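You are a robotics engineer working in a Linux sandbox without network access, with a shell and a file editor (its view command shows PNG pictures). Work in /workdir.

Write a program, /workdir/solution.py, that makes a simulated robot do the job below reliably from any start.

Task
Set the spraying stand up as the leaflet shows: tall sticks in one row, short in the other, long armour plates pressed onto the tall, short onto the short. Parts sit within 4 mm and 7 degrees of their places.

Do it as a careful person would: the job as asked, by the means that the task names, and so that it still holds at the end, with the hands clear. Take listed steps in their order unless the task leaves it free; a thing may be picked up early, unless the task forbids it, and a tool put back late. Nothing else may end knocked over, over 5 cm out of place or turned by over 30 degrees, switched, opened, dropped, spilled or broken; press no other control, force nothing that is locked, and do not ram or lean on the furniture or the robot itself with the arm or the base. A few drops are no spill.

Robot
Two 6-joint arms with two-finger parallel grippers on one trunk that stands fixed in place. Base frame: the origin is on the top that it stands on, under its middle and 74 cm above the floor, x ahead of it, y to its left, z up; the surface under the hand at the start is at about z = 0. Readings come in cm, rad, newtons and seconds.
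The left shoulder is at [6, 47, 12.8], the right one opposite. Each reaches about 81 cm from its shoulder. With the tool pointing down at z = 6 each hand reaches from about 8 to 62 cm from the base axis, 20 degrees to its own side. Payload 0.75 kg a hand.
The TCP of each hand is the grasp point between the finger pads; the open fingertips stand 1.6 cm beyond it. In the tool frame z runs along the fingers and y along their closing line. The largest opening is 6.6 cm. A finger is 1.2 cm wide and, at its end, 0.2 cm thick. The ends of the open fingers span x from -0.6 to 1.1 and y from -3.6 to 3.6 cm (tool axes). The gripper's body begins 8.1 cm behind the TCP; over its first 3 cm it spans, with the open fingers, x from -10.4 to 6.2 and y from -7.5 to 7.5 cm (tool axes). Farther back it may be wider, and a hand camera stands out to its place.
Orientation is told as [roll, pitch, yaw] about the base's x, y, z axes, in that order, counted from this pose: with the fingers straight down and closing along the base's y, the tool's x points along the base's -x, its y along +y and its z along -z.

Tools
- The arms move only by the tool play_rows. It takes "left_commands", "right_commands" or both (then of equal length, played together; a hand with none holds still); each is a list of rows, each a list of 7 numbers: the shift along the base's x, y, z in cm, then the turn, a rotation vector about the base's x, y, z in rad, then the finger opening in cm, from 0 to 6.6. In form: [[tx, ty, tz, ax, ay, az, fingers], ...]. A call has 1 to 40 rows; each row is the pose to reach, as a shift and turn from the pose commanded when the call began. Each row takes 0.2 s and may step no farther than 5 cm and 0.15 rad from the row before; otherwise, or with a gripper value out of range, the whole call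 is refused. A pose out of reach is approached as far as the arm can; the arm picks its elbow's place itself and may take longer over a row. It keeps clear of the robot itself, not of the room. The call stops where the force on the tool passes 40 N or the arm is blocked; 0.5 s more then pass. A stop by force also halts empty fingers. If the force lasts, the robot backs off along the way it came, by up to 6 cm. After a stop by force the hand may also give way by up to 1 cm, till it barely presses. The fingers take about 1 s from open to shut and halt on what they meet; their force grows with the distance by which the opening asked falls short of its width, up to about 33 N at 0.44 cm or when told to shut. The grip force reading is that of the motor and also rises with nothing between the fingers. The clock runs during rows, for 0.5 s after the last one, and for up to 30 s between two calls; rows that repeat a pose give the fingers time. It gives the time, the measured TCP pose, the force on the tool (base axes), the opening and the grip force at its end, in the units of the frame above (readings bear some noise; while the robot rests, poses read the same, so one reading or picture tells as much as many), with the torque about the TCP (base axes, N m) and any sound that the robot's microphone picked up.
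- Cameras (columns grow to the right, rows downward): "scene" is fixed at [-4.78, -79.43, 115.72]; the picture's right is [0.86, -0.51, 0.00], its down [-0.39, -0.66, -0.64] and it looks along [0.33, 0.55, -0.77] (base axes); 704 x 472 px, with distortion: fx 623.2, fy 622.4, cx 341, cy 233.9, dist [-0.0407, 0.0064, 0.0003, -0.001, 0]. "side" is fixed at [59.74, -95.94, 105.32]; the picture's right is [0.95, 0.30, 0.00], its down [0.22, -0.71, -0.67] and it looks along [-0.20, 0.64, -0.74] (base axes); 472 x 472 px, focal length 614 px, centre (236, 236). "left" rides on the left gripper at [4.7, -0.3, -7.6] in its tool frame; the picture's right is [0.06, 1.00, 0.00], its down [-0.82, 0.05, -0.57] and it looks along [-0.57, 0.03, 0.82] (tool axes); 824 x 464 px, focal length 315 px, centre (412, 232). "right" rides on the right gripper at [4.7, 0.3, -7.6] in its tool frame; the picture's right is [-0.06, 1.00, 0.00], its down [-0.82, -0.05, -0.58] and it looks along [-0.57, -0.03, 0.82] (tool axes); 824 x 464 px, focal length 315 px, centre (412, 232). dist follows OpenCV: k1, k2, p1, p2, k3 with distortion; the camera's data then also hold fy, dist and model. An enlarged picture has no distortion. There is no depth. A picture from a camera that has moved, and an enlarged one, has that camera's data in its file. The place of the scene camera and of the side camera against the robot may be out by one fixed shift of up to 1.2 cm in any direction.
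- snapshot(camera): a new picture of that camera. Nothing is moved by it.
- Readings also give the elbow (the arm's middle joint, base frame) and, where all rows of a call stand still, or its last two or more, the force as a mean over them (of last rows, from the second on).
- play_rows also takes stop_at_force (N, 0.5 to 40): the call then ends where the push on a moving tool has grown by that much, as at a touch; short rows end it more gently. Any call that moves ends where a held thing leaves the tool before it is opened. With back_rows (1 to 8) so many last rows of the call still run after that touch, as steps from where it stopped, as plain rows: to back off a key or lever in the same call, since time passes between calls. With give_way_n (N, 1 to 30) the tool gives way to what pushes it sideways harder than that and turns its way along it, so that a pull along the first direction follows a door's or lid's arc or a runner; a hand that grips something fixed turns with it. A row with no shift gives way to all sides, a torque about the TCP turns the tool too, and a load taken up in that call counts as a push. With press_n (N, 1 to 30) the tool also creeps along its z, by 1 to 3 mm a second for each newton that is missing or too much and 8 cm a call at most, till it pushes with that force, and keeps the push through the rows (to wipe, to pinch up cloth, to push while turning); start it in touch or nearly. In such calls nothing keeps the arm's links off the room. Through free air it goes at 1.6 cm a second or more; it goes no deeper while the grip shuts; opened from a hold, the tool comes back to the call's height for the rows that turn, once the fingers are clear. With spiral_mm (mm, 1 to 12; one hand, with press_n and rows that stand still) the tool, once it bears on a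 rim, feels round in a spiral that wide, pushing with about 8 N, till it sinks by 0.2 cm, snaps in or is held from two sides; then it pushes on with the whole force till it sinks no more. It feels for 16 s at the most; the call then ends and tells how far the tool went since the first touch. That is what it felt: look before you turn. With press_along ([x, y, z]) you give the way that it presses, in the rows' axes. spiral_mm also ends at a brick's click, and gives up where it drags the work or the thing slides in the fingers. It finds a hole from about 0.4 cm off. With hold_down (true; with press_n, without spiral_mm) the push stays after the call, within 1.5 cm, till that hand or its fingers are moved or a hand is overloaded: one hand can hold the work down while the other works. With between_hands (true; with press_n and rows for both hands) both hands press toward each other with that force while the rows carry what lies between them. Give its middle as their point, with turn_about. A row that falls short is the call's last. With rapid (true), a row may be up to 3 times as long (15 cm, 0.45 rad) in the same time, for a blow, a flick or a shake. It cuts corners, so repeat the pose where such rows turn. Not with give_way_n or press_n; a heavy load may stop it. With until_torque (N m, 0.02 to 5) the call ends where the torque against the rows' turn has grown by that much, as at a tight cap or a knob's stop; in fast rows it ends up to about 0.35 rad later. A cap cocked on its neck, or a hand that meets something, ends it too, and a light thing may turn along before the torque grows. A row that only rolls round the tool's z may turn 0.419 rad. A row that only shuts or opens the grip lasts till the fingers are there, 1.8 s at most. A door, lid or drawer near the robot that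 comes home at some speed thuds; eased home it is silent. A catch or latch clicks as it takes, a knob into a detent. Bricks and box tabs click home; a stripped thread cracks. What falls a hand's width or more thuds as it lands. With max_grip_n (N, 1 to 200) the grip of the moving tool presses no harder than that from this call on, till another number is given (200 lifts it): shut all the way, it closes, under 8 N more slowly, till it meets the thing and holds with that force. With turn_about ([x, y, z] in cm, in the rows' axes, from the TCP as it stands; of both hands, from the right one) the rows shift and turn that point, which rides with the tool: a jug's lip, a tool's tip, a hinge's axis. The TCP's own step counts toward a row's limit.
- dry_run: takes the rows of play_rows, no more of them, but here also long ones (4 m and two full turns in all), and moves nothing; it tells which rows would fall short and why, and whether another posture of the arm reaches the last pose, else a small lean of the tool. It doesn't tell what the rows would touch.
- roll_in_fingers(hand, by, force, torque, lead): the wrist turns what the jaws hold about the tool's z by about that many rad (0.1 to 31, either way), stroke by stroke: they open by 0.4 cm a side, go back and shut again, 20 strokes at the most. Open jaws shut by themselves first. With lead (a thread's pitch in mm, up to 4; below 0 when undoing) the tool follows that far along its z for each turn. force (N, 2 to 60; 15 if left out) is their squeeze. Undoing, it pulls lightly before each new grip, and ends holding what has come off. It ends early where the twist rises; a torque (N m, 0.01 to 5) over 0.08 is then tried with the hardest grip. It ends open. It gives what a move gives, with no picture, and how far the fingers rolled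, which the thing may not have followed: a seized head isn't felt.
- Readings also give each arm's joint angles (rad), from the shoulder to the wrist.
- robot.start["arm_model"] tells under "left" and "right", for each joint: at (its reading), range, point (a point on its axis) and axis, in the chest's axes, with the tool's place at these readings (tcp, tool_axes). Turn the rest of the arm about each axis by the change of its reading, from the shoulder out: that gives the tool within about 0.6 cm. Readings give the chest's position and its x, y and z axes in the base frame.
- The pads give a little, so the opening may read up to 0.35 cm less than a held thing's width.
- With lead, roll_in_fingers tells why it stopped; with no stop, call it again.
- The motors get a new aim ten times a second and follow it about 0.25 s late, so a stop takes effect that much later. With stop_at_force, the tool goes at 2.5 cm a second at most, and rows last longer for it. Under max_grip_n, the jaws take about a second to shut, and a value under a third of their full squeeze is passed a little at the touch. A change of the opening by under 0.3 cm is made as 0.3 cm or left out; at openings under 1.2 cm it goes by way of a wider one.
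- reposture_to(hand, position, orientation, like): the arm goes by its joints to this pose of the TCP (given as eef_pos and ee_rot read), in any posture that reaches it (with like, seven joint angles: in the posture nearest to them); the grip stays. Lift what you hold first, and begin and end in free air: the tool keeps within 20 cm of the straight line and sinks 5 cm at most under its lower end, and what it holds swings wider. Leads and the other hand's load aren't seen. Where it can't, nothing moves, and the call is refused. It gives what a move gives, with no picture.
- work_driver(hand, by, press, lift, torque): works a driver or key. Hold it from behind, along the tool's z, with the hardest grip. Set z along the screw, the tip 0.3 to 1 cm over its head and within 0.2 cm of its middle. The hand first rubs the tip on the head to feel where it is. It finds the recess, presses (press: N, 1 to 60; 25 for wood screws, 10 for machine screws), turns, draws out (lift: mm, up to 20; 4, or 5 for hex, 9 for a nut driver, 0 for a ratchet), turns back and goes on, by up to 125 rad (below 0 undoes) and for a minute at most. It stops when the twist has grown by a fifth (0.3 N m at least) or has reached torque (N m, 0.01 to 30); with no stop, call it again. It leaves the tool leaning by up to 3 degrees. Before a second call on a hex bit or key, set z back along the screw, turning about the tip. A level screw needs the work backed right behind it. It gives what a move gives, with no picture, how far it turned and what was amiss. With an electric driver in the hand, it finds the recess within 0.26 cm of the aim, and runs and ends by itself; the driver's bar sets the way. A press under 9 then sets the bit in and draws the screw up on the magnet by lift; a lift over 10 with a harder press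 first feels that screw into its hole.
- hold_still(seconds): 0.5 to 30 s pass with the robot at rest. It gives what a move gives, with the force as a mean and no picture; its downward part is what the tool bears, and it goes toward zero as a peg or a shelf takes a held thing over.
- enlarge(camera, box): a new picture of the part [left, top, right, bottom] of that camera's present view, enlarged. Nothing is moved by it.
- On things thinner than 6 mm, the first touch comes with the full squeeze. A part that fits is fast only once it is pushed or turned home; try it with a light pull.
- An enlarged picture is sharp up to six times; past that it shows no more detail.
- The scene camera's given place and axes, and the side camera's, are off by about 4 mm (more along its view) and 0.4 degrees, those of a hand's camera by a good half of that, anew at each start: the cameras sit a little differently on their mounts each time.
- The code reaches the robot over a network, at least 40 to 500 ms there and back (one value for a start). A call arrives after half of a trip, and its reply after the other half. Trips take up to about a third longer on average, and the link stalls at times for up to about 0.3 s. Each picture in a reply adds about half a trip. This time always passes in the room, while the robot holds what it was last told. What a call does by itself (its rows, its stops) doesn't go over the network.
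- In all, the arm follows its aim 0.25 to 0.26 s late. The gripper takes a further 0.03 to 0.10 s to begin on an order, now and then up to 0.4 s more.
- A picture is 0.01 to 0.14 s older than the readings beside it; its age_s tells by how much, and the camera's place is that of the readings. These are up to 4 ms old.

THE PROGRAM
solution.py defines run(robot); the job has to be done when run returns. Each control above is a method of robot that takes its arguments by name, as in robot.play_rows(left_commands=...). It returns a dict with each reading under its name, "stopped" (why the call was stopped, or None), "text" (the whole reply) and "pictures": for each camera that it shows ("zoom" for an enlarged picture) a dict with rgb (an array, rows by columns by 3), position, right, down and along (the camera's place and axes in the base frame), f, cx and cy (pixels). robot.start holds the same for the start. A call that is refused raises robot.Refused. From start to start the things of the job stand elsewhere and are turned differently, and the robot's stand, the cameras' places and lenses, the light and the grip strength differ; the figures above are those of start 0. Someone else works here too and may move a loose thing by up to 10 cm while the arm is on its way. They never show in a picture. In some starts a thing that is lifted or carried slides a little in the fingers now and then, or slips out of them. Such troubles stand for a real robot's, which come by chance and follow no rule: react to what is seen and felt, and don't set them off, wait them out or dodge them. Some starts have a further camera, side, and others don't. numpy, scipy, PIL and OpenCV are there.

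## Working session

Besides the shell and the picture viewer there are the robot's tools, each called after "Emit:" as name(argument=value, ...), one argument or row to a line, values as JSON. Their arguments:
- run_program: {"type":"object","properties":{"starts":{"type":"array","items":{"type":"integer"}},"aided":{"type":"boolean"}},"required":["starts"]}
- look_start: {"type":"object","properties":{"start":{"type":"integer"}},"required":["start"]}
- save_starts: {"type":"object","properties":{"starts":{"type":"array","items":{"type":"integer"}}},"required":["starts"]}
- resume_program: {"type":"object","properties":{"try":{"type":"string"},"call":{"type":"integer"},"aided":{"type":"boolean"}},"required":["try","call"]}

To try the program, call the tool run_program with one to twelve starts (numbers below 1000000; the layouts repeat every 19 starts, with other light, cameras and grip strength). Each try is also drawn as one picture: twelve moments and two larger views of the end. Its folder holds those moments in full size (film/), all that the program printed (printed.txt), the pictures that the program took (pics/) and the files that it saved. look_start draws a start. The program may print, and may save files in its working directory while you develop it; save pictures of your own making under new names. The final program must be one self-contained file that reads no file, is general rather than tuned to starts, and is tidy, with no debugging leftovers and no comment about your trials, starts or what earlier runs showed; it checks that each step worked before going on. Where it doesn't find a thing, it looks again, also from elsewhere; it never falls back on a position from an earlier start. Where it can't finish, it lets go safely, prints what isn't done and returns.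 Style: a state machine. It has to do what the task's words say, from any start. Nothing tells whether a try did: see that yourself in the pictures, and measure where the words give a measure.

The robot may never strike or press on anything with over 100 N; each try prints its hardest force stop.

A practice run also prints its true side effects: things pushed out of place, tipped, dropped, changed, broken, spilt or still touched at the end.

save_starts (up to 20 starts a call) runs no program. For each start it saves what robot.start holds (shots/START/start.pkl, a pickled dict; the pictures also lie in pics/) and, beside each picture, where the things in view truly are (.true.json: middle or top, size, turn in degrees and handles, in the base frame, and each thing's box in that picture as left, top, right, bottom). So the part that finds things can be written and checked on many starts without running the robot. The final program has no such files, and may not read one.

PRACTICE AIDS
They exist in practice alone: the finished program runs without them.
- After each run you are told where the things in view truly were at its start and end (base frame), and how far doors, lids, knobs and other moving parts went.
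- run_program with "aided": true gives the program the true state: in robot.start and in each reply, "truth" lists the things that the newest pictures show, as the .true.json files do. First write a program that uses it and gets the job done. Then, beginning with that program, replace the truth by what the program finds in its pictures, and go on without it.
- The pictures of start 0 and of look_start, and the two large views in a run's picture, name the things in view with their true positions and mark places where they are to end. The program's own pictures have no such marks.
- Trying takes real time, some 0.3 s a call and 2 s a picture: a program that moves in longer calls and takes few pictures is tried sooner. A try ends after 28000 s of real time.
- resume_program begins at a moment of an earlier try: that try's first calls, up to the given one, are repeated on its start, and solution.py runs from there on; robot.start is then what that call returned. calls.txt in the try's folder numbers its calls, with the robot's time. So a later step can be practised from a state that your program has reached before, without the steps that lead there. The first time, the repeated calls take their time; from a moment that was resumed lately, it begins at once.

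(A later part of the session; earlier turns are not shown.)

```bash
cd /workdir; cat src/50_things.py
```

```text
# ------------------------------------------------------------------- things

def enter_box(origin, rays, half):
    """How far along each ray a box is entered, inf for a miss; all in the box's axes."""
    rays = np.where(np.abs(rays) < 1e-9, 1e-9, rays)
    a, b = (-half - origin) / rays, (half - origin) / rays
    near, far = np.minimum(a, b).max(-1), np.maximum(a, b).min(-1)
    return np.where((near <= far) & (near > 0), near, np.inf)


class Solids:
    """Boxes, each a pose and half sizes, to keep clear of and to hide things."""
    FAR = 7.0

    def __init__(self, boxes):
        self.boxes = [(T, np.asarray(half, float)) for T, half in boxes]

    def distance(self, points):
        """From each point to the nearest box, up to FAR; negative inside."""
        flat = points.reshape(-1, 3)
        low, high = flat.min(0) - self.FAR, flat.max(0) + self.FAR
        nearest = np.full(len(flat), self.FAR)
        for T, half in self.boxes:
            extent = np.abs(T[:3, :3]) @ half
            if np.all(T[:3, 3] + extent > low) and np.all(T[:3, 3] - extent < high):
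                x, y, z = np.abs(T[:3, :3].T @ (flat - T[:3, 3]).T) - half[:, None]
                outside = np.sqrt(np.maximum(x, 0) ** 2 + np.maximum(y, 0) ** 2 + np.maximum(z, 0) ** 2)
                nearest = np.minimum(nearest, outside + np.minimum(np.maximum(np.maximum(x, y), z), 0))
        return nearest.reshape(points.shape[:-1])

    def hit(self, origin, rays):
        return np.min([enter_box((origin - T[:3, 3]) @ T[:3, :3], rays @ T[:3, :3], half)
                       for T, half in self.boxes], 0)

    def height(self, points):
        """The height of the topmost surface at these places."""
        return 50 - self.hit(points * [1, 1, 0] + 50 * EZ, -EZ)


def grasp(point, yaw, lean, depth):
    """The tool's pose when a point lies between the pads, so far behind the fingertips."""
    R = tool_rotation(yaw * DEG, lean * DEG)
    return pose(point - R @ (0.15, 0, FINGER_TIP - depth), R)


class Grasps:
    """Ways to hold a part: tool poses in its axes, widths, costs, and which will do for mounting it."""

    def __init__(self, rows):
        self.tools, self.widths, self.costs, self.firm = map(np.array, zip(*rows))


class Stick:
    """A painting stick along its z: peg, coloured body, collar, pointed pin."""
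    RADIUS, PEG, COLLAR, PIN = 0.6, 1.6, 0.3, 1.0
    SYMMETRIES = np.array([flat_pose(0, 0, turn * DEG) for turn in range(0, 360, 15)])
    RESTS, SETTLING = [rot(EY * 90 * DEG)], [0]
    STRAY = 0.0

    def __init__(self, name, length, colour):
        self.name, self.colour = name, colour
        self.half = np.array([self.RADIUS, self.RADIUS, length / 2])
        self.low, self.high = self.PEG - length / 2, length / 2 - self.PIN - self.COLLAR
        self.seat = -self.low
        self.hull = np.vstack([circle(z * EZ, self.RADIUS, 8)[0] for z in (self.low, self.high)])
        self.balls = np.array([[0, 0, z, self.RADIUS] for z in np.linspace(0.5 - length / 2, length / 2 - 0.5, 9)])
        high = [(grasp((self.high - drop) * EZ, 0, lean, 0.95), 2 * self.RADIUS,
                 0.1 * drop + ramp((self.high - drop - self.low) * np.sin(lean * DEG), 3.6, 5.0) + 0.3 * (lean < 10), True)
                for lean in (5, 15, 24, 32, 39, 46, 53) for drop in (1.3, 2.4)]
        by_tips = [(grasp((self.high - 2.4) * EZ, 0, lean, 0.15), 2 * self.RADIUS, 1.5, lean < 70)
                   for lean in (-45, -38, 52, 60, 67, 90)]
        anywhere = [(grasp(z * EZ, 0, lean, 0.15), 2 * self.RADIUS, 3.0, False)
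                    for z in np.linspace(self.low + 0.35, self.high - 0.3, 6) for lean in range(40, 141, 10)]
        self.grasps = Grasps(high + by_tips + anywhere)

    @staticmethod
    def end_on(T, eye):
        """Whether too little of the body shows from there."""
        return abs(unit(eye - T[:3, 3]) @ T[:3, 2]) > np.cos(20 * DEG)

    def depth(self, T):
        """How far it reaches down from its middle."""
        return max(abs(T[2, 2]) * self.half[2], 0.7 * abs(T[2, 2]) * self.half[2] + self.RADIUS)

    @staticmethod
    def _along(axis):
        side = unit(np.cross(EZ, axis))
        return np.c_[np.cross(side, axis), side, axis]

    def levelled(self, R):
        return self._along(unit(R[:, 2] * [1, 1, 0]))

    @staticmethod
    def oddness(T):
        return 0.0

    def core(self, T):
        return apply(T, segment(self.low * EZ, self.high * EZ, 0.5)[0])

    def outline(self, eye):
        """Points on the coloured body's outline as seen from eye, their tangents and outward directions."""
        heading = np.arctan2(eye[1], eye[0])
        grazing = np.arccos(self.RADIUS / max(np.hypot(eye[0], eye[1]), self.RADIUS))
        pieces = []
        for angle in (heading - grazing, heading + grazing):
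            outward = rot(EZ * angle) @ EX
            points, tangents = segment(self.low * EZ, self.high * EZ, 0.3)
            pieces.append((points + self.RADIUS * outward, tangents, np.tile(outward, (len(points), 1))))
        for z, end in ((self.low, -1), (self.high, 1)):
            far_side = end < 0 and eye[2] < z
            outward = rot(np.outer(heading + np.pi * far_side + np.linspace(-1, 1, 7), EZ)) @ EX
            pieces.append((z * EZ + self.RADIUS * outward, np.cross(EZ, outward), np.tile(end * EZ, (7, 1))))
        return stacked(pieces)

    def shows_in(self, view, T):
        return view.colour_at(self.colour, self.core(T)).mean() > 0.4

    def _mismatches(self, view, centres, axes):
        """For each pose: low where the body alone has its colour, the collar is white and the peg is of brass."""
        body = np.linspace(self.low + 0.25, self.high - 0.25, 9)
        probes = np.array([(z, y, 1) for z in body for y in (-0.35, 0.35)]
                          + [(z, y, 0) for z in body for y in (-0.9, 0.9)]
                          + [(z, y, 0) for z in (self.low - 0.5, self.low - 1, self.high + 0.4, self.high + 0.8)
                             for y in (-0.48, 0.48)])
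        across = unit(np.cross(axes, centres - view.eye))
        points = centres[:, None] + probes[:, :1] * axes[:, None] + probes[:, 1:2] * across[:, None]
        coloured = view.colour_at(self.colour, points)
        costs = np.where(probes[:, 2] > 0, 1 - 2 * coloured, coloured) * view.shows(points)
        collars = centres + (self.high + self.COLLAR / 2) * axes + self.RADIUS * np.cross(axes, across)
        pegs = centres[:, None] + (self.low - np.c_[[0.5, 0.9, 1.3]]) * axes[:, None]
        ends = 2 * view.colour_at("grey", collars) + view.colour_at("yellow", pegs).sum(1)
        return (costs.sum(1) - ends) / (2 * len(body))

    def mismatch(self, view, T):
        return self._mismatches(view, T[None, :3, 3], T[None, :3, 2])[0]

    def _lying(self, places, grounds):
        """Middles and axes of sticks laid on the ground at these x, y and headings."""
        pitches = np.arange(-36, 37, 3)[:, None] * DEG
        spans = np.linspace(-1, 1, 15) * (self.half[2] - 0.1)
        z = spans / np.cos(pitches)
        radii = np.select([np.abs(z) > self.half[2], (z > self.low) & (z < self.high)], [-np.inf, self.RADIUS], 0.25)
        headings = rot(np.outer(places[:, 2], EZ)) @ EX
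        floors = grounds.height(places[:, None] + spans[:, None] * headings[:, None])
        heights = (floors[:, None] + radii - spans * np.tan(pitches)).max(-1)
        pitch = pitches[(heights + 0.3 * np.abs(pitches.T)).argmin(1)]
        return np.c_[places[:, :2], heights.min(1)], np.cos(pitch) * headings + np.sin(pitch) * EZ

    def guesses(self, view, point, grounds):
        """The two poses, one for each way round, in which a stick that lies near this point fits the view best."""
        random = np.random.default_rng(0)
        places = point * [1, 1, 0] + random.uniform(-1, 1, (3000, 3)) * (self.half[2], self.half[2], np.pi)
        for spread in (0.6, 0.25, 0.1, 0):
            centres, axes = self._lying(places, grounds)
            order = np.argsort(self._mismatches(view, centres, axes))
            places = np.repeat(places[order[:12]], 40, 0) + random.normal(0, spread, (480, 3)) * (1, 1, 0.25)
            places[::2, 2] += np.pi
        other = order[np.argmax(axes[order] @ axes[order[0]] < 0)]
        return [pose(centres[k], self._along(axes[k])) for k in (order[0], other)]


class Plate:
    """An armour plate: a channel along its x, open towards -z, with a round socket in its middle."""
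    WALL, SOCKET = 0.2, 0.66
    ATTITUDES = [rot(axis * angle * DEG) for axis, angle in
                 ((EX, 0), (EX, 90), (EX, -90), (EX, 180), (EY, 90), (EY, -90))]
    SYMMETRIES = np.array([flat_pose(0, 0, turn * DEG) for turn in (0, 180)])
    RESTS, SETTLING = ATTITUDES[:2], [0, -15 * DEG, 15 * DEG]
    STRAY = 0.6
    colour = "grey"

    def __init__(self, name, length, stick):
        self.name, self.stick = name, stick
        self.half = x, y, z = np.array([length / 2, 0.9, 0.65])
        self.seat = stick.seat + stick.high + stick.COLLAR + z
        self.hull = CORNERS * self.half
        self.balls = np.array([[a, b, 0, z] for a in np.linspace(0.5 - x, x - 0.5, 5) for b in (-0.35, 0.35)])
        leans, depths = np.arange(-180, 180, 7.5), (0.45, 0.3, 0.15, -0.1)
        across = [(grasp(np.zeros(3), 0, lean, depth), 2 * y, 2 * (0.45 - depth), abs(lean) < 50 and depth > 0)
                  for lean in leans for depth in depths]
        endwise = [(grasp(np.zeros(3), 90, lean, depth), length, 2 * (0.45 - depth) + 0.8, False)
                   for lean in leans for depth in depths]
        flatwise = [(pose(rotation=rot(EX * side * DEG)) @ grasp(np.zeros(3), 0, lean, depth), 2 * z, 1.4 - 2 * depth, False)
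                    for side in (-90, 90) for lean in leans[np.abs(leans) < 61] for depth in depths[:3:2]]
        self.grasps = Grasps(across + endwise + flatwise)
        t, inner, roof = self.WALL / 2, y - self.WALL, z - self.WALL
        self.pieces = Solids([(pose((0, 0, z - t)), (x, y, t)), (pose((0, y - t, 0)), (x, t, z)),
                              (pose((0, t - y, 0)), (x, t, z))]
                             + [(flat_pose(0, 0, turn * DEG), (0.95 * self.SOCKET, 0.25, z)) for turn in (0, 45, -45)])
        profile = np.array([[0, -y, z], [0, y, z], [0, y, -z], [0, inner, -z], [0, inner, roof],
                            [0, -inner, roof], [0, -inner, -z], [0, -y, -z]])
        normals = np.cross(EX, unit(np.roll(profile, -1, 0) - profile))
        lines = [(profile[k] - x * EX, profile[k] + x * EX, normals[k] + normals[k - 1], k < 2, k not in (3, 6))
                 for k in (0, 1, 2, 3, 6, 7)]
        lines += [(profile[k] + end, profile[(k + 1) % 8] + end, normals[k] + unit(end), False, k in (0, 1, 7))
                  for k in range(8) for end in (x * EX, -x * EX)]
        pieces = [(*circle(-z * EZ, self.SOCKET, 14)[:2], np.tile(-EZ, (14, 1)), *np.zeros((2, 14), bool))]
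        for a, b, outward, *flags in lines:
            points, tangents = segment(a, b, 0.25)
            pieces.append((points, tangents, np.tile(unit(outward), (len(points), 1)), *np.tile(flags, (len(points), 1)).T))
        *self.edges, self.creases, self.outer = stacked(pieces)

    @staticmethod
    def end_on(T, eye):
        return False

    def depth(self, T):
        return np.abs(T[2, :3]) @ self.half

    @staticmethod
    def levelled(R):
        """The nearest attitude in which it lies flat on one of its faces."""
        up = R[:, np.abs(R[2]).argmax()]
        up = up * np.sign(up[2])
        return rot(np.cross(up, EZ) / np.sinc(angle_between(up, EZ) / np.pi)) @ R

    @staticmethod
    def oddness(T):
        """How seldom a plate lies so."""
        return float(T[2, 2] < 0.99) + float(T[2, 2] < -0.5) + 2.0 * (abs(T[2, 0]) > 0.7)

    def core(self, T):
        """Points on the face that lies uppermost, where the light shows its colour."""
        axis = np.abs(T[2, :3]).argmax()
        points = np.mgrid[-0.8:0.8:5j, -0.6:0.6:3j, -0.6:0.6:3j].reshape(3, -1).T
        points[:, axis] = np.sign(T[2, axis])
        return apply(T, points * self.half)

    def _clear(self, eye):
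        """For each edge point, how far beyond it the sight goes on, as a share of its distance."""
        points, _, outward = self.edges
        return self.pieces.hit(eye, points + 0.03 * outward - eye) - 1

    def outline(self, eye):
        """Points on the outline and the outer creases as seen from eye, their tangents and outward directions."""
        beyond = self._clear(eye)
        return [column[np.isinf(beyond) | (self.creases & (beyond > 0))] for column in self.edges]

    def shows_in(self, view, T):
        """Whether the upper face is grey and has edges all round."""
        axis = np.abs(T[2, :3]).argmax()
        corners = np.insert([(-1, -1), (1, -1), (1, 1), (-1, 1)], axis, np.sign(T[2, axis]), axis=1)
        corners = apply(T, corners * self.half)
        points, tangents = stacked(segment(a, b, 0.25) for a, b in zip(corners, np.roll(corners, 1, 0)))
        plain = view.contrast(points, tangents, round(0.05 * view.scale_at(T[:3, 3])) + 1)[view.shows(points)]
        return view.colour_at(self.colour, self.core(T)).mean() > 0.6 and plain.sum() > 0.75 * len(plain)

    def _wrong_face(self, view, T):
        """Above zero where a smooth face shows in place of the socket, or the other way round."""
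        facing = np.sign(apply(inv(T), view.eye)[2])
        along = np.linspace(-1, 1, 21)
        points = apply(T, [[(x, y, facing * self.half[2]) for x in along] for y in np.linspace(-0.55, 0.55, 7)])
        pixels = view.project(points)
        if not view.shows(points).all():
            return 0.0
        light = np.log(sample(view.rgb, pixels).mean(2) / 256 + 12)
        light = light - light.mean(1, keepdims=True) - np.outer(light @ along / (along @ along), along)
        across, (dx, dy) = pixels[-1, 10] - pixels[0, 10], unit(pixels[3, -1] - pixels[3, 0])
        return facing * (ramp(light.std(), 0.03, 0.1) - 0.5) * ramp(abs(across @ (dy, -dx)), 2.5, 6)

    def mismatch(self, view, T):
        """Low where the edges that should show do so, the plate covers no ground and nothing round it is grey."""
        scale, eye = view.scale_at(T[:3, 3]), apply(inv(T), view.eye)
        step = max(1, int(scale / 10))
        grey, mat, wood, dark, free, bare = (view.masks[name][::step, ::step] / 255
                                             for name in ("grey", "mat", "wood", "dark", "free", "bare"))
        covered = np.isfinite(self.pieces.hit(eye, view.rays(view.pixel_grid(step)) @ T[:3, :3]))
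        area = np.sum(np.where(covered, np.maximum(mat, wood) * (1 - dark), grey * bare) * free) * (step / scale) ** 2
        points, tangents = (column[self.outer & (self._clear(eye) > 0)] for column in self.edges[:2])
        points, tangents = apply(T, points), tangents @ T[:3, :3].T
        lengths = np.linalg.norm(view.project(points + 0.25 * tangents) - view.project(points), axis=1) / scale
        edges = np.nansum((0.6 - view.contrast(points, tangents, round(0.02 * scale))) * lengths * view.shows(points))
        return area / 8 + 0.05 * edges + 0.25 * self._wrong_face(view, T)


TALL_STICK, SHORT_STICK = Stick("tall stick", 9.9, "red"), Stick("short stick", 6.9, "yellow")
LONG_PLATE, SHORT_PLATE = Plate("long plate", 4.4, TALL_STICK), Plate("short plate", 3.0, SHORT_STICK)
# The leaflet's steps: each kind of part, and the holes of the stand that it goes to.
STEPS = {TALL_STICK: range(0, 4), LONG_PLATE: range(0, 4), SHORT_STICK: range(4, 8), SHORT_PLATE: range(4, 8)}


@dataclass(eq=False)
class Part:
    kind: object
    T: np.ndarray
    sights: list = field(default_factory=list)
    failures: float = 0
    failed_grasps: list = field(default_factory=list)
    home: bool = False

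    @property
    def centre(self):
        return self.T[:3, 3]

    @property
    def upright(self):
        return self.T[2, 2] > np.cos(45 * DEG)


@dataclass(eq=False)
class Place:
    """A pose in which a part rests or is to rest: on the ground, in a hole, or mounted for good."""
    T: np.ndarray
    in_hole: bool = False
    mount: tuple = None
    part: Part = None


@dataclass
class Fit:
    """A part's fitted pose; seen and found are shares of its outline in the first view."""
    kind: object
    T: np.ndarray
    seen: float
    found: float


def closest_twin(kind, T, other):
    """Of the poses in which the part looks as in T, the one that is turned least from the other."""
    twins = T @ kind.SYMMETRIES
    return twins[np.einsum("nij,ij->n", twins[:, :3, :3], other[:3, :3]).argmax()]


def fit_pose(kind, start, views, frame, sigma, reaches=(0.5, 0.25, 0.12)):
    """Fits a part's outline to the views; it may leave start by about sigma, told in the axes of frame."""
    R, step, T = frame[:3, :3], np.zeros(6), start
    seen = found = 0.0
    for reach in reaches:
        marks = []
        for view in views:
            local, tangents, outward = kind.outline(apply(inv(T), view.eye))
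            use = view.shows(apply(T, local))
            scale = view.scale_at(T[:3, 3])
            hits, normals, pixels = view.trace(apply(T, local[use]), tangents[use] @ T[:3, :3].T,
                                               outward[use] @ T[:3, :3].T, kind.colour,
                                               max(2, round(reach * scale)), kind.STRAY)
            marks.append((view, local[use][hits], normals, pixels, scale, use))
        for narrowing in (0.7, 0.4, 0.3):
            information, pull = np.diag(1 / np.square(sigma)), -step / np.square(sigma)
            for view, local, normals, pixels, scale, use in marks[::-1]:
                points = apply(T, local)
                misses = np.nan_to_num(np.sum((pixels - view.project(points)) * normals, 1), nan=99)
                G = np.nan_to_num(view.gradient(points, normals))
                A = np.c_[G @ R, np.cross(points - frame[:3, 3] - R @ step[:3], G) @ R]
                weighted = A.T * robust_weights(misses, max(narrowing * reach * scale, 1.5)) / (1 + 0.03 * scale) ** 2
                information, pull = information + weighted @ A, pull + weighted @ misses
                seen, found = use.mean(), np.sum(np.abs(misses) < 1 + 0.035 * scale) / max(use.sum(), 1)
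            step = step + np.linalg.solve(information, pull)
            T = nudged(frame, step) @ inv(frame) @ start
    return Fit(kind, T, seen, found)


def guesses_from_blob(view, blob, ground, tilt, kinds):
    """Poses of plates on the ground, tilted so, that would give a blob about this outline: each with its error."""
    directions = circle(np.zeros(3), 1, 16)[0][:, :2]
    extent = (blob @ directions.T).max(0) + 0.5
    middle = (blob.min(0) + blob.max(0)) / 2
    turns = tilt @ rot(np.outer(np.arange(0, 180, 6) * DEG, EZ))
    for kind in kinds:
        for attitude in kind.ATTITUDES:
            rotations = turns @ attitude
            heights = ground + np.abs(rotations[:, 2]) @ kind.half
            centres = np.array([view.on_level(middle, z) for z in heights])
            upper = kind.hull[kind.hull @ attitude[2] > 0]
            for hull in (kind.hull, upper):
                gaps = extent - (view.project(hull @ rotations.swapaxes(1, 2) + centres[:, None]) @ directions.T).max(1)
                shifts = gaps @ directions / 8
                errors = np.nan_to_num(np.abs(gaps - shifts @ directions.T).mean(1), nan=1e3)
                k = errors.argmin()
                T = pose(view.on_level(middle + shifts[k], heights[k]), rotations[k])
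                yield errors[k] / view.scale_at(centres[k]), kind, T


def find_rack(views, mat, kind):
    """The pose of the rack in which these sticks stand, or None."""
    scale = 4
    low, high = mat[:2, 3] - MAT_HALF - 3, mat[:2, 3] + MAT_HALF + 3
    levels = RACK_TOP + np.linspace(0.6, kind.high - kind.low - 0.6, 4)
    votes = np.min([sum(top_view(view, kind.colour, z, low, high, scale) for view in views)
                    / (0.7 + sum(top_view(view, "free", z, low, high, scale) for view in views)) for z in levels], 0)
    votes = cv2.GaussianBlur(votes, (0, 0), 1.5)
    peaks = np.argwhere((votes > 0.25) & (votes == cv2.dilate(votes, np.ones((21, 21))))) / scale + low
    best = (0.0, None)
    for a, b in itertools.combinations(peaks, 2):
        if abs(np.linalg.norm(b - a) - np.ptp(RACK_HOLES[:, 1])) < 1:
            rack = flat_pose(*(a + b) / 2, np.arctan2(a[0] - b[0], b[1] - a[1]), RACK_TOP - RACK_HALF[2])
            score = sample(votes, (apply(rack, RACK_HOLES)[:, :2] - low)[:, ::-1] * scale).mean()
            best = max(best, (score, rack), key=lambda entry: entry[0])
    return best[1] if best[0] > 0.3 else None


def find_leaflet(views, mat):
    """The pose of the middle of the leaflet's foot, or None."""
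    scale = 3
    low, high = mat[:2, 3] + [MAT_HALF[0] - 3, -55], mat[:2, 3] + [MAT_HALF[0] + 25, 55]
    paper, wood, blue, free = (sum(top_view(view, name, 0.3, low, high, scale) for view in views)
                               for name in ("grey", "wood", "mat", "free"))
    contrast = (paper - 3 * wood - 3 * blue).clip(-free, free) / (free + 0.3)
    cells = np.moveaxis(np.mgrid[-36:37, -84:85], 0, -1) / scale
    best = (0.0, None)
    for yaw in np.arange(-15, 15.1, 0.5) * DEG:
        x, y = np.moveaxis(cells @ rot(EZ * yaw)[:2, :2], -1, 0)
        beyond = np.maximum(-x, np.abs(y) - LEAFLET_WIDTH / 2)
        kernel = np.clip(-beyond * scale, -1, 1) * (np.abs(beyond) < 2) * (x < 6)
        scores = cv2.filter2D(contrast, -1, kernel / np.abs(kernel).sum(), borderType=cv2.BORDER_CONSTANT)
        if scores.max() > best[0]:
            best = scores.max(), flat_pose(*(np.unravel_index(scores.argmax(), scores.shape) + low * scale) / scale, yaw)
    return best[1] if best[0] > 0.3 else None
```

```bash
cd /workdir; cat src/60_world.py src/80_hold.py
```

```text
# -------------------------------------------------------------------- world

class World:
    """What is known of the table: its fixtures, the loose parts and the parts on the stand."""
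    TABLE_LOW, TABLE_HIGH = np.array([2.0, -58.0]), np.array([66.0, 58.0])
    ARM_BASE_HALF, MAST_HALF = (10.0, 10.0, 1.2), (5.0, 5.0, 3.0)
    ARM_BASE_GUARD, MAST_GUARD = (11.3, 11.1, 8.7), (6.3, 6.3, 6.9)

    def __init__(self, calibration, mat, arms):
        self.calibration, self.mat, self.arms = calibration, mat, arms
        self.racks = {}
        self.leaflet = None
        self.loose = []
        self.mounted = {}
        self.cells = np.mgrid[self.TABLE_LOW[0]:self.TABLE_HIGH[0]:2.5, self.TABLE_LOW[1]:self.TABLE_HIGH[1]:2.5,
                              0:1].reshape(3, -1).T
        self.unseen, self.doubts = np.zeros((2, len(self.cells)))

    def seat(self, kind, hole):
        """The pose in which a part belongs."""
        return self.calibration.stand @ flat_pose(*HOLES[hole, :2], 90 * DEG, STAND_TOP + kind.seat)

    def grounds(self):
        """The boxes on which parts can lie."""
        stand = self.calibration.stand
        boxes = [(pose((40, 0, -5)), (200, 200, 5)), (self.mat, (*MAT_HALF, MAT_TOP)), (stand, (*STAND_HALF, STAND_TOP))]
        for side in (-1, 1):
            boxes.append((stand @ pose((side * (STAND_HALF[0] + 0.6), 0, 1.3)), (0.6, 2.7, 0.6)))
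            boxes.append((stand @ pose((0, side * (STAND_HALF[1] + 0.6), 1.3)), (2.7, 0.6, 0.6)))
        return boxes + [(rack, RACK_HALF) for rack in self.racks.values()]

    def _leaflet_card(self):
        """The leaflet's face; until it is found, one that may stand anywhere behind the mat."""
        foot = self.mat @ pose((MAT_HALF[0] + 2, 0, 0)) if self.leaflet is None else self.leaflet
        width = LEAFLET_WIDTH + (20 if self.leaflet is None else 1)
        slope = pose((0, 0, 0.5), rot(-EY * LEAFLET_SLOPE))
        return foot @ slope @ pose((LEAFLET_LENGTH / 2 - 0.5, 0, -1.5)), (LEAFLET_LENGTH / 2 + 0.5, width / 2, 1.5)

    def fixtures(self):
        boxes = [self._leaflet_card(), (pose((0, 0, 3)), self.MAST_HALF), (pose((0, 0, 60)), (2.5, 2.5, 60))]
        for x, y, _ in (arm.kin.shoulder for arm in self.arms):
            boxes += [(pose((x, y, 1.2)), self.ARM_BASE_HALF), (pose((x, y, 7)), (6, 6, 7))]
        return boxes

    def guards(self):
        """The boxes round the robot's body that its controller lets no hand enter, going by its own readings."""
        return [(pose(), self.MAST_GUARD)] + [(pose(arm.kin.shoulder * [1, 1, 0]), half) for arm in self.arms
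                                              for half in (self.ARM_BASE_GUARD, (5.8, 5.8, 17.0))]

    def part_boxes(self, without=None):
        return [(part.T, part.kind.half) for part in [*self.loose, *self.mounted.values()] if part is not without]

    def solids(self, without=None):
        return Solids(self.grounds() + self.fixtures() + self.part_boxes(without))

    def is_ready(self, kind, place):
        """Whether a part can go there now: the place is free and, on the stand, a plate finds its stick."""
        bare = isinstance(kind, Plate) and place.mount and (kind.stick, place.mount[1]) not in self.mounted
        return not bare and self.is_free(kind, place.T)

    def is_free(self, kind, T, only=None):
        """Whether a part could take this pose without touching a loose one, or only this one."""
        boxes = [(part.T, part.kind.half) for part in self.loose if only in (None, part)]
        return not boxes or (Solids(boxes).distance(apply(T, kind.balls[:, :3])) - kind.balls[:, 3]).min() > -0.35

    def open_places(self, kind):
        """The places on the stand that still wait for a part of this kind."""
        return [Place(self.seat(kind, hole), mount=(kind, hole)) for hole in STEPS[kind]
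                if (kind, hole) not in self.mounted]

    def free_spots(self, kind):
        """A few points on the mat, between the arms, with room round them for a part."""
        spots = apply(self.mat, [(x, y, MAT_TOP + 1) for x in (-11, -8, -5) for y in np.arange(-20, 21, 2.5)])
        room = Solids(self.grounds()[2:] + self.part_boxes()).distance(spots) - kind.half.max()
        merit = np.where(room > 1.2, np.minimum(room, 3.5) - 0.25 * np.abs(spots[:, 1]), -np.inf)
        for _ in range(3):
            if np.isfinite(merit.max()):
                spot = spots[merit.argmax()]
                merit[np.linalg.norm(spots - spot, axis=1) < 4.5] = -np.inf
                yield spot

    def holes_for(self, kind):
        """The open places of this kind on the stand and, for a stick, those in the racks."""
        holes = [hole for rack in self.racks.values() for hole in apply(rack, RACK_HOLES) if isinstance(kind, Stick)]
        places = [Place(pose(hole + kind.seat * EZ), in_hole=True) for hole in holes] + self.open_places(kind)
        return [place for place in places if self.is_ready(kind, place)]

    def resting_places(self, kind, upright=False):
        """Where a part can be put down for the time being: in empty holes and on the mat."""
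        places = [Place(place.T, in_hole=True) for place in self.holes_for(kind) if isinstance(kind, Stick)]
        places += [Place(pose((*spot[:2], MAT_TOP + np.abs(rest[2]) @ kind.half), rot(EZ * yaw * DEG) @ rest))
                   for spot in self.free_spots(kind) for rest in kind.RESTS
                   for yaw in range(0, 180 if rest[2, 2] > 0.9 else 360, 30)]
        places.sort(key=lambda place: place.T[2, 2] < 0.9)
        return [place for place in places if place.T[2, 2] > 0.9 or not upright]

    def skew(self, mount):
        """By how much a mounted part was last seen turned out of line."""
        return offset(self.seat(*mount), self.mounted[mount].T)[5]

    def missing(self, kind):
        """How many parts of this kind are neither mounted nor known to lie somewhere."""
        return len(self.open_places(kind)) - sum(part.kind is kind for part in self.loose)

    def suspect(self, point=None):
        """Marks the table as worth another search: most of all round this point, else round the mat."""
        self.cells[:, 2] = Solids(self.grounds()).height(self.cells) + 0.8
        if point is None:
            away = np.linalg.norm(np.maximum(np.abs(apply(inv(self.mat), self.cells))[:, :2] - MAT_HALF, 0), axis=1)
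        else:
            away = np.linalg.norm(self.cells[:, :2] - point[:2], axis=1)
        exposed = Solids(self.fixtures()).hit(self.cells + 40 * EZ, -EZ) > 40
        self.unseen = np.maximum(self.unseen, exposed / (1 + (away / 9) ** 2) ** 1.5)

    def forget(self, part):
        if part in self.loose:
            self.loose.remove(part)
            self.suspect(part.centre)

    def strike_off(self, mount):
        """Notes that a mounted part is gone from its place."""
        if mount in self.mounted:
            self.suspect(self.mounted.pop(mount).centre)

    def _cover(self, view):
        rays = self.cells - view.eye
        shown = view.shows(self.cells) & (self.solids().hit(view.eye, rays) > 1)
        self.unseen *= 1 - 0.95 * shown * ramp(rays @ view.T[:3, 2], 55, 20) * steepness(view.eye, self.cells)

    def sight(self, view, centre, radius, without=None):
        """The view cropped to a place, with all that stands before it masked out; None if out of the picture."""
        crop = view.cropped(centre, radius)
        if crop is not None:
            grid, (height, width) = crop.pixel_grid(3), crop.rgb.shape[:2]
            rays = unit(crop.rays(grid))
            depth = self.solids(without).hit(crop.eye, rays)
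            nearer = depth < rays @ (centre - crop.eye)
            met = crop.eye + np.where(nearer, depth, 0)[..., None] * rays
            table_behind = np.any(np.abs(apply(inv(self.mat), crop.on_level(grid, 0.0))[..., :2]) > MAT_HALF, -1)
            hidden = (nearer & (met[..., 2] > centre[2] - 0.2) & (np.linalg.norm(met - centre, axis=-1) > 1.0)
                      & (table_behind | (met[..., 2] > MAT_TOP + 0.1)))
            bare = depth >= Solids(self.grounds()).hit(crop.eye, rays)
            hidden, bare = (mask.repeat(3, 0).repeat(3, 1)[:height, :width] for mask in (hidden, bare))
            crop.masks["free"][hidden] = 0
            crop.masks["bare"] = grown(bare.astype(np.uint8) * 255, -3)
        return crop

    def sight_of(self, view, part):
        """The same for a part; None unless most of it shows."""
        sight = self.sight(view, part.centre, max(np.linalg.norm(part.kind.half), 2.5) + 0.6, part)
        shown = sight is not None and sight.shows(part.kind.core(part.T)).mean() > 0.7
        return sight if shown else None

    def fit_resting(self, kind, T, sights):
        """Fits a part that is mounted, stands in a hole, lies on the ground or leans on an edge."""
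        centre, grounds = T[:3, 3], Solids(self.grounds())
        if isinstance(kind, Plate) and centre[2] > STAND_TOP + kind.seat - 1:
            return fit_pose(kind, T, sights, pose(centre), (0.3, 0.3, 0.2, 2 * DEG, 2 * DEG, 0.5))
        if isinstance(kind, Stick) and T[2, 2] > 0.9:
            foot = pose((*centre[:2], grounds.height(centre)))
            return fit_pose(kind, shifted(foot, kind.seat * EZ), sights, foot, (0.7, 0.7, 0.1, DEG, DEG, 1e-3))
        levels = grounds.height(apply(T, LATTICE * (kind.half + 0.4)))
        ground = levels[np.abs(levels - centre[2] + kind.depth(T)).argmin()]
        level = pose(centre, kind.levelled(T[:3, :3]))
        leaning = np.ptp(levels) > 0.1 and not is_near(T, level, 1, 6 * DEG)
        T, give = (T, 7 * DEG) if leaning else (level, 0.7 * DEG)
        for _ in range(1 + leaning):
            T = shifted(T, (ground + kind.depth(T) - T[2, 3]) * EZ)
            fit = fit_pose(kind, T, sights, pose(T[:3, 3]), (2, 2, 0.04 + 0.06 * leaning, give, give, 0.5))
            T = fit.T
        return fit

    def _is_borne(self, fit):
        """Whether a loose part could rest like that: not sunk in the ground, and with something under its middle."""
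        if fit.T[2, 3] > STAND_TOP + fit.kind.seat - 1 or (isinstance(fit.kind, Stick) and fit.T[2, 2] > 0.9):
            return True
        points = apply(fit.T, LATTICE * fit.kind.half)
        gaps = Solids(self.grounds()).distance(points)
        feet = points[gaps < 0.3, :2] - fit.T[:2, 3]
        return gaps.min() > -0.35 and len(feet) > 0 and (feet @ circle(np.zeros(3), 1, 8)[0][:, :2].T).max(0).min() > -0.3

    def _best_fit(self, guesses, sights):
        """The likeliest of these guesses, fitted."""
        fits = [self.fit_resting(kind, T, sights) for kind, T in guesses]
        weights = np.array([min(sight.scale_at(fits[0].T[:3, 3]), 20) for sight in sights]) ** 2
        costs = [np.average([fit.kind.mismatch(sight, fit.T) for sight in sights], weights=weights)
                 - 0.3 * fit.found + 0.3 * (not self._is_borne(fit)) + 0.03 * fit.kind.oddness(fit.T) for fit in fits]
        return fits[np.argmin(costs)]

    def _unexplained(self, view, without=None):
        """The view with all masked out that known things account for."""
        known, rest = view.blank(), copy.copy(view)
        for T, half in [self._leaflet_card()] + self.part_boxes(without):
            view.silhouette(apply(T, np.mgrid[-1:1:9j, -1:1:9j, -1:1:2j].reshape(3, -1).T * half), known)
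        for hole in apply(self.calibration.stand, HOLES):
            view.silhouette(circle(hole, RING_RADIUS + 0.1, 10)[0], known)
        rest.masks = dict(view.masks, free=view.masks["free"] & ~grown(known, 1))
        return rest

    def _blobs(self, view, colour):
        """Outlines of the patches of this colour, and the ground under each."""
        patches = (view.masks[colour] & view.masks["free"] > 127).astype(np.uint8)
        grounds = Solids([(shifted(T, 0.6 * EZ), half) for T, half in self.grounds()])
        for contour in cv2.findContours(grown(grown(patches, -1), 1), cv2.RETR_EXTERNAL, cv2.CHAIN_APPROX_NONE)[0]:
            blob = contour[:, 0].astype(float)
            ray = view.rays(blob.mean(0))
            if ray[2] > -0.3 * np.linalg.norm(ray):
                continue
            point = view.eye + grounds.hit(view.eye, ray) * ray
            scale = view.scale_at(point)
            if (scale > 6 and 0.7 < cv2.contourArea(contour) / scale ** 2 < 22
                    and np.all(point[:2] > self.TABLE_LOW) and np.all(point[:2] < self.TABLE_HIGH)):
                yield blob, point

    def _guesses(self, view, blob, point, colour):
        """The likeliest kinds and poses for a blob: flat on each level near it, or leaning from one to another."""
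        kinds = [kind for kind in STEPS if kind.colour == colour]
        if isinstance(kinds[0], Stick):
            return [(kinds[0], T) for T in kinds[0].guesses(view, point, Solids(self.grounds()))]
        ring, _, outward = circle(point, 2.2, 24)
        levels = Solids(self.grounds()).height(ring).round(1)
        supports = [(level, np.eye(3)) for level in np.unique(levels)]
        if len(supports) > 1:
            axis = unit(np.cross(levels @ outward, EZ))
            supports += [(levels.min(), rot(axis * lean * DEG)) for lean in (13, 27)]
        guesses = []
        for ground, tilt in supports:
            ranked = sorted(guesses_from_blob(view, blob, ground, tilt, kinds), key=lambda guess: guess[0])
            guesses += [guess for guess in ranked if guess[0] < ranked[0][0] + 0.1][:8]
        return [(kind, T) for error, kind, T in guesses if error < 0.35]

    @staticmethod
    def _credible(fit, sight):
        return fit.seen > 0.55 and fit.found > 0.55 and fit.kind.shows_in(sight, fit.T)

    def study(self, part, view):
        """Judges anew what a loose part is and how it lies; tells whether the view bears it out."""
        sight = self.sight_of(view, part)
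        if sight is None:
            return False
        guesses = [(part.kind, part.T)]
        if isinstance(part.kind, Plate) or not part.upright:
            rest = self._unexplained(view, part)
            for blob, point in self._blobs(rest, part.kind.colour):
                if np.linalg.norm(point - part.centre) < 2:
                    guesses += self._guesses(rest, blob, point, part.kind.colour)
        sights = [sight] + part.sights
        fit = self._best_fit(guesses, sights)
        if not self._credible(fit, sight) and part.sights:
            sights = [sight]
            fit = self._best_fit(guesses, sights)
        if not self._credible(fit, sight):
            return False
        part.kind, part.T = fit.kind, closest_twin(fit.kind, fit.T, part.T)
        part.sights = sights[:1] + sorted(sights[1:], key=lambda old: -old.scale_at(part.centre))[:2]
        return True

    def _fit_seated(self, kind, seat, sight):
        """Fits a part that stands in a hole or sits on a pin, however it is turned there."""
        turns = (0, -20, 20, -45, 45, 70, -70) if isinstance(kind, Plate) else (0,)
        return self._best_fit([(kind, seat @ flat_pose(0, 0, turn * DEG)) for turn in turns], [sight])

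    def verify(self, mount, view):
        """Whether the view shows a mounted part well, and at its place; one that is plainly gone is struck off."""
        part, seat = self.mounted[mount], self.seat(*mount)
        part.T = seat @ flat_pose(0, 0, self.skew(mount))
        sight, plate = self.sight_of(view, part), isinstance(part.kind, Plate)
        if sight is None or sight.scale_at(part.centre) < 10 or (plate and steepness(view.eye, part.centre) < 0.75):
            return False
        fit = self._fit_seated(part.kind, seat, sight)
        if self._credible(fit, sight) and np.linalg.norm(fit.T[:3, 3] - seat[:3, 3]) < 0.7:
            part.T = closest_twin(part.kind, fit.T, seat)
            return True
        if sight.colour_at(part.kind.colour, part.kind.core(seat)).mean() < 0.3:
            self.strike_off(mount)
        return False

    def _presence(self, view, part):
        """How much of a part shows its colour where it should be, and the sight; nan where the view can't tell."""
        sight = self.sight_of(view, part)
        if sight is None or sight.scale_at(part.centre) < 6 or part.kind.end_on(part.T, view.eye):
            return np.nan, None
        return sight.colour_at(part.kind.colour, part.kind.core(part.T)).mean(), sight

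    def _scan_seats(self, view):
        """Keeps track of the bare sticks on the stand, and finds parts that got into a hole or onto a pin unnoticed."""
        for kind, hole in list(self.mounted):
            bare = isinstance(kind, Stick) and sum(other == hole for _, other in self.mounted) == 1
            if bare and self._presence(view, self.mounted[kind, hole])[0] < 0.1:
                self.strike_off((kind, hole))
        for kind in STEPS:
            for place in self.holes_for(kind) if self.missing(kind) > 0 else []:
                presence, sight = self._presence(view, Part(kind, place.T))
                if presence > (0.6 if isinstance(kind, Stick) else 0.4):
                    self._add(self._fit_seated(kind, place.T, sight), sight, place.mount)

    def scan(self, view):
        """Drops the parts that are gone, refines the loose ones that show well and adds new ones."""
        self._cover(view)
        for part in list(self.loose):
            presence, sight = self._presence(view, part)
            scales = [old.scale_at(part.centre) for old in part.sights]
            if presence < 0.15:
                self.forget(part)
            elif sight and (len(scales) < 2 or sight.scale_at(part.centre) > 1.5 * max(scales)):
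                self.study(part, view)
        self._scan_seats(view)
        rest = self._unexplained(view)
        for colour in [kind.colour for kind in (TALL_STICK, SHORT_STICK) if self.missing(kind) > 0] + [Plate.colour]:
            for blob, point in self._blobs(rest, colour):
                guesses = self._guesses(rest, blob, point, colour)
                sight = self.sight(view, point, 3.0 if colour == "grey" else 6.0) if guesses else None
                if sight is not None:
                    self._add(self._best_fit(guesses, [sight]), sight)

    def add_rack(self, kind, rack, views):
        """Takes in a rack and the sticks that stand in it, and sets the rack right by them."""
        self.racks[kind] = rack
        parts = [Part(kind, pose(hole + kind.seat * EZ)) for hole in apply(rack, RACK_HOLES)]
        self.loose += parts
        shifts = []
        for part in parts:
            sights = [sight for sight in (self.sight_of(view, part) for view in views) if sight is not None]
            part.sights = sorted(sights, key=lambda sight: -sight.scale_at(part.centre))[:3]
            if part.sights:
                fit = self.fit_resting(kind, part.T, part.sights)
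                shifts.append(fit.T[:3, 3] - part.centre)
                part.T = fit.T
        if shifts:
            self.racks[kind] = shifted(rack, np.median(shifts, 0) * [1, 1, 0])

    def _add(self, fit, sight, mount=None):
        """Takes in a new part; if it does not show well enough, its place is marked for a closer look."""
        if Solids(self.part_boxes() + self.fixtures()).distance(fit.kind.core(fit.T)).min() < -0.1:
            return
        part = Part(fit.kind, fit.T, [sight])
        vague = isinstance(fit.kind, Plate) and (fit.seen < 0.75 or fit.found < 0.7 or not self._is_borne(fit))
        if vague or not self._credible(fit, sight):
            cell = np.linalg.norm(self.cells - part.centre, axis=1).argmin()
            self.doubts[cell] += 1
            self.unseen[cell] += 20 * ramp(fit.found, 0.4, 0.9) / self.doubts[cell] ** 2
        elif mount:
            self.mounted[mount] = part
        else:
            self.loose.append(part)


# ------------------------------------------------------- a part in the fingers

class Hold:
    """A part between the fingers; T is its pose in the tool's axes."""
    PADS = pose((0.15, 0, 0.9))

    def __init__(self, arm, part, width):
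        self.arm, self.part, self.kind, self.width = arm, part, part.kind, width
        self.T = inv(arm.tool) @ part.T
        self.T[1, 3] = 0.0
        if isinstance(self.kind, Stick):
            axis = unit(self.T[:3, 2] * [1, 0, 1])
            self.T[:3, :3] = np.c_[np.cross(EY, axis), EY, axis]
            self.pinch = apply(self.T, apply(inv(self.T), self.PADS[:3, 3]) * EZ)
        self.taken = self.T
        self.attempts = 0

    @property
    def lost(self):
        return self.arm.opening < 0.6

    @property
    def square(self):
        """Whether the opening is what the part's width lets expect."""
        return abs(self.arm.opening + 0.12 - self.width) < 0.14

    @property
    def firm(self):
        """Whether the part is held so that it can be mounted."""
        return isinstance(self.kind, Stick) or (abs(self.T[1, 1]) > np.cos(7 * DEG) and self.T[2, 2] < -0.5
                                                and abs(apply(inv(self.T), self.PADS[:3, 3])[0]) < 1.0)

    @property
    def foot(self):
        """The middle of the part's underside, in the tool's axes."""
        return apply(self.T, -self.kind.half * EZ)

    def balls(self):
        own = np.c_[apply(self.T, self.kind.balls[:, :3]), self.kind.balls[:, 3]]
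        return np.vstack([hand_balls(self.width), own])

    def _fit_stick(self, view):
        """A stick slides along itself and swings about the pads: its coloured run tells how far."""
        kind = self.kind
        across, _, along = apply(inv(self.T), self.pinch)
        start, pinch = view.tool @ self.T @ pose(across * EX), along * EZ
        fit = fit_pose(kind, start, [view], start @ pose(pinch), (1e-3, 0.25, 1e-3, 3 * DEG, 1e-3, 1e-3), (0.3, 0.15))
        if not view.shows(apply(fit.T, kind.low * EZ)):
            return fit
        pivot = fit.T @ pose(pinch)
        turns, slides = (grid.ravel() for grid in np.meshgrid(np.arange(-40, 40.1, 1) * DEG, np.arange(-3, 3, 0.1)))
        depths = np.array([-0.4, -0.2, -0.1, 0.1, 0.2, 0.4, 0.8, 1.5])
        front = np.sign(apply(inv(pivot), view.eye)[0]) * 0.4
        probes = np.array([(front, y, z) for y in (-0.45, 0.45) for z in np.r_[kind.low + depths, kind.high - depths]])
        points = apply(pivot, (probes - pinch + slides[:, None, None] * EZ) @ rot(np.outer(turns, EY)).swapaxes(1, 2))
        wrong = np.where(view.shows(points), np.abs(view.colour_at(kind.colour, points) - np.tile(depths > 0, 4)), 0.15)
        k = np.argmin(wrong.sum(1) + 0.6 * np.abs(slides) + 3 * np.abs(turns))
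        frame = pivot @ pose(rotation=rot(EY * turns[k]))
        sigma = (0.2, 0.25, 0.5, 3 * DEG, 10 * DEG, 1e-3)
        return fit_pose(kind, frame @ pose(slides[k] * EZ - pinch), [view], frame, sigma, (0.25, 0.12, 0.12))

    def _fit_plate(self, view):
        pads = view.tool @ self.PADS
        askew = 1.5 * DEG if self.square else 15 * DEG
        sigma = (0.25, 0.1 if self.square else 0.25, 0.25, askew, 8 * DEG, askew)

        def fitted(step):
            start = nudged(pads, np.array(step, float)) @ inv(self.PADS) @ self.taken
            return fit_pose(self.kind, start, [view], pads, sigma, (0.4, 0.2, 0.1))

        fit = fitted([0] * 6)
        if fit.found < 0.9:
            steps = [(x, 0, z, 0, turn * DEG, 0) for x in (-0.7, 0, 0.7) for z in (-0.7, 0, 0.7)
                     for turn in (-25, 0, 25)]
            other = max(map(fitted, steps), key=lambda fit: fit.found * fit.seen)
            if other.found * other.seen > fit.found * fit.seen + 0.15:
                fit, self.taken = other, inv(view.tool) @ other.T
        return fit

    def measure(self, view, world):
        """Fits the part's pose in the fingers anew, and hides it in the view; tells whether it showed."""
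        whole = copy.copy(view)
        whole.masks = dict(view.masks, free=np.pad(~view.blank()[2:-2, 2:-2], 2))
        sight = world.sight(whole, apply(view.tool, self.T[:3, 3]), self.kind.half.max() + 4) or whole
        self.fit = fit = self._fit_stick(sight) if isinstance(self.kind, Stick) else self._fit_plate(sight)
        stick_stays = isinstance(self.kind, Stick) and is_near(view.tool @ self.T, fit.T, 0.15, 2 * DEG)
        shown = fit.found > (0.25 if stick_stays else 0.5)
        if shown:
            self.T = inv(view.tool) @ fit.T
        box = apply(view.tool @ self.T, CORNERS * (self.kind.half + 0.3))
        view.masks["free"] = view.masks["free"] & ~view.silhouette(box)
        return shown
```

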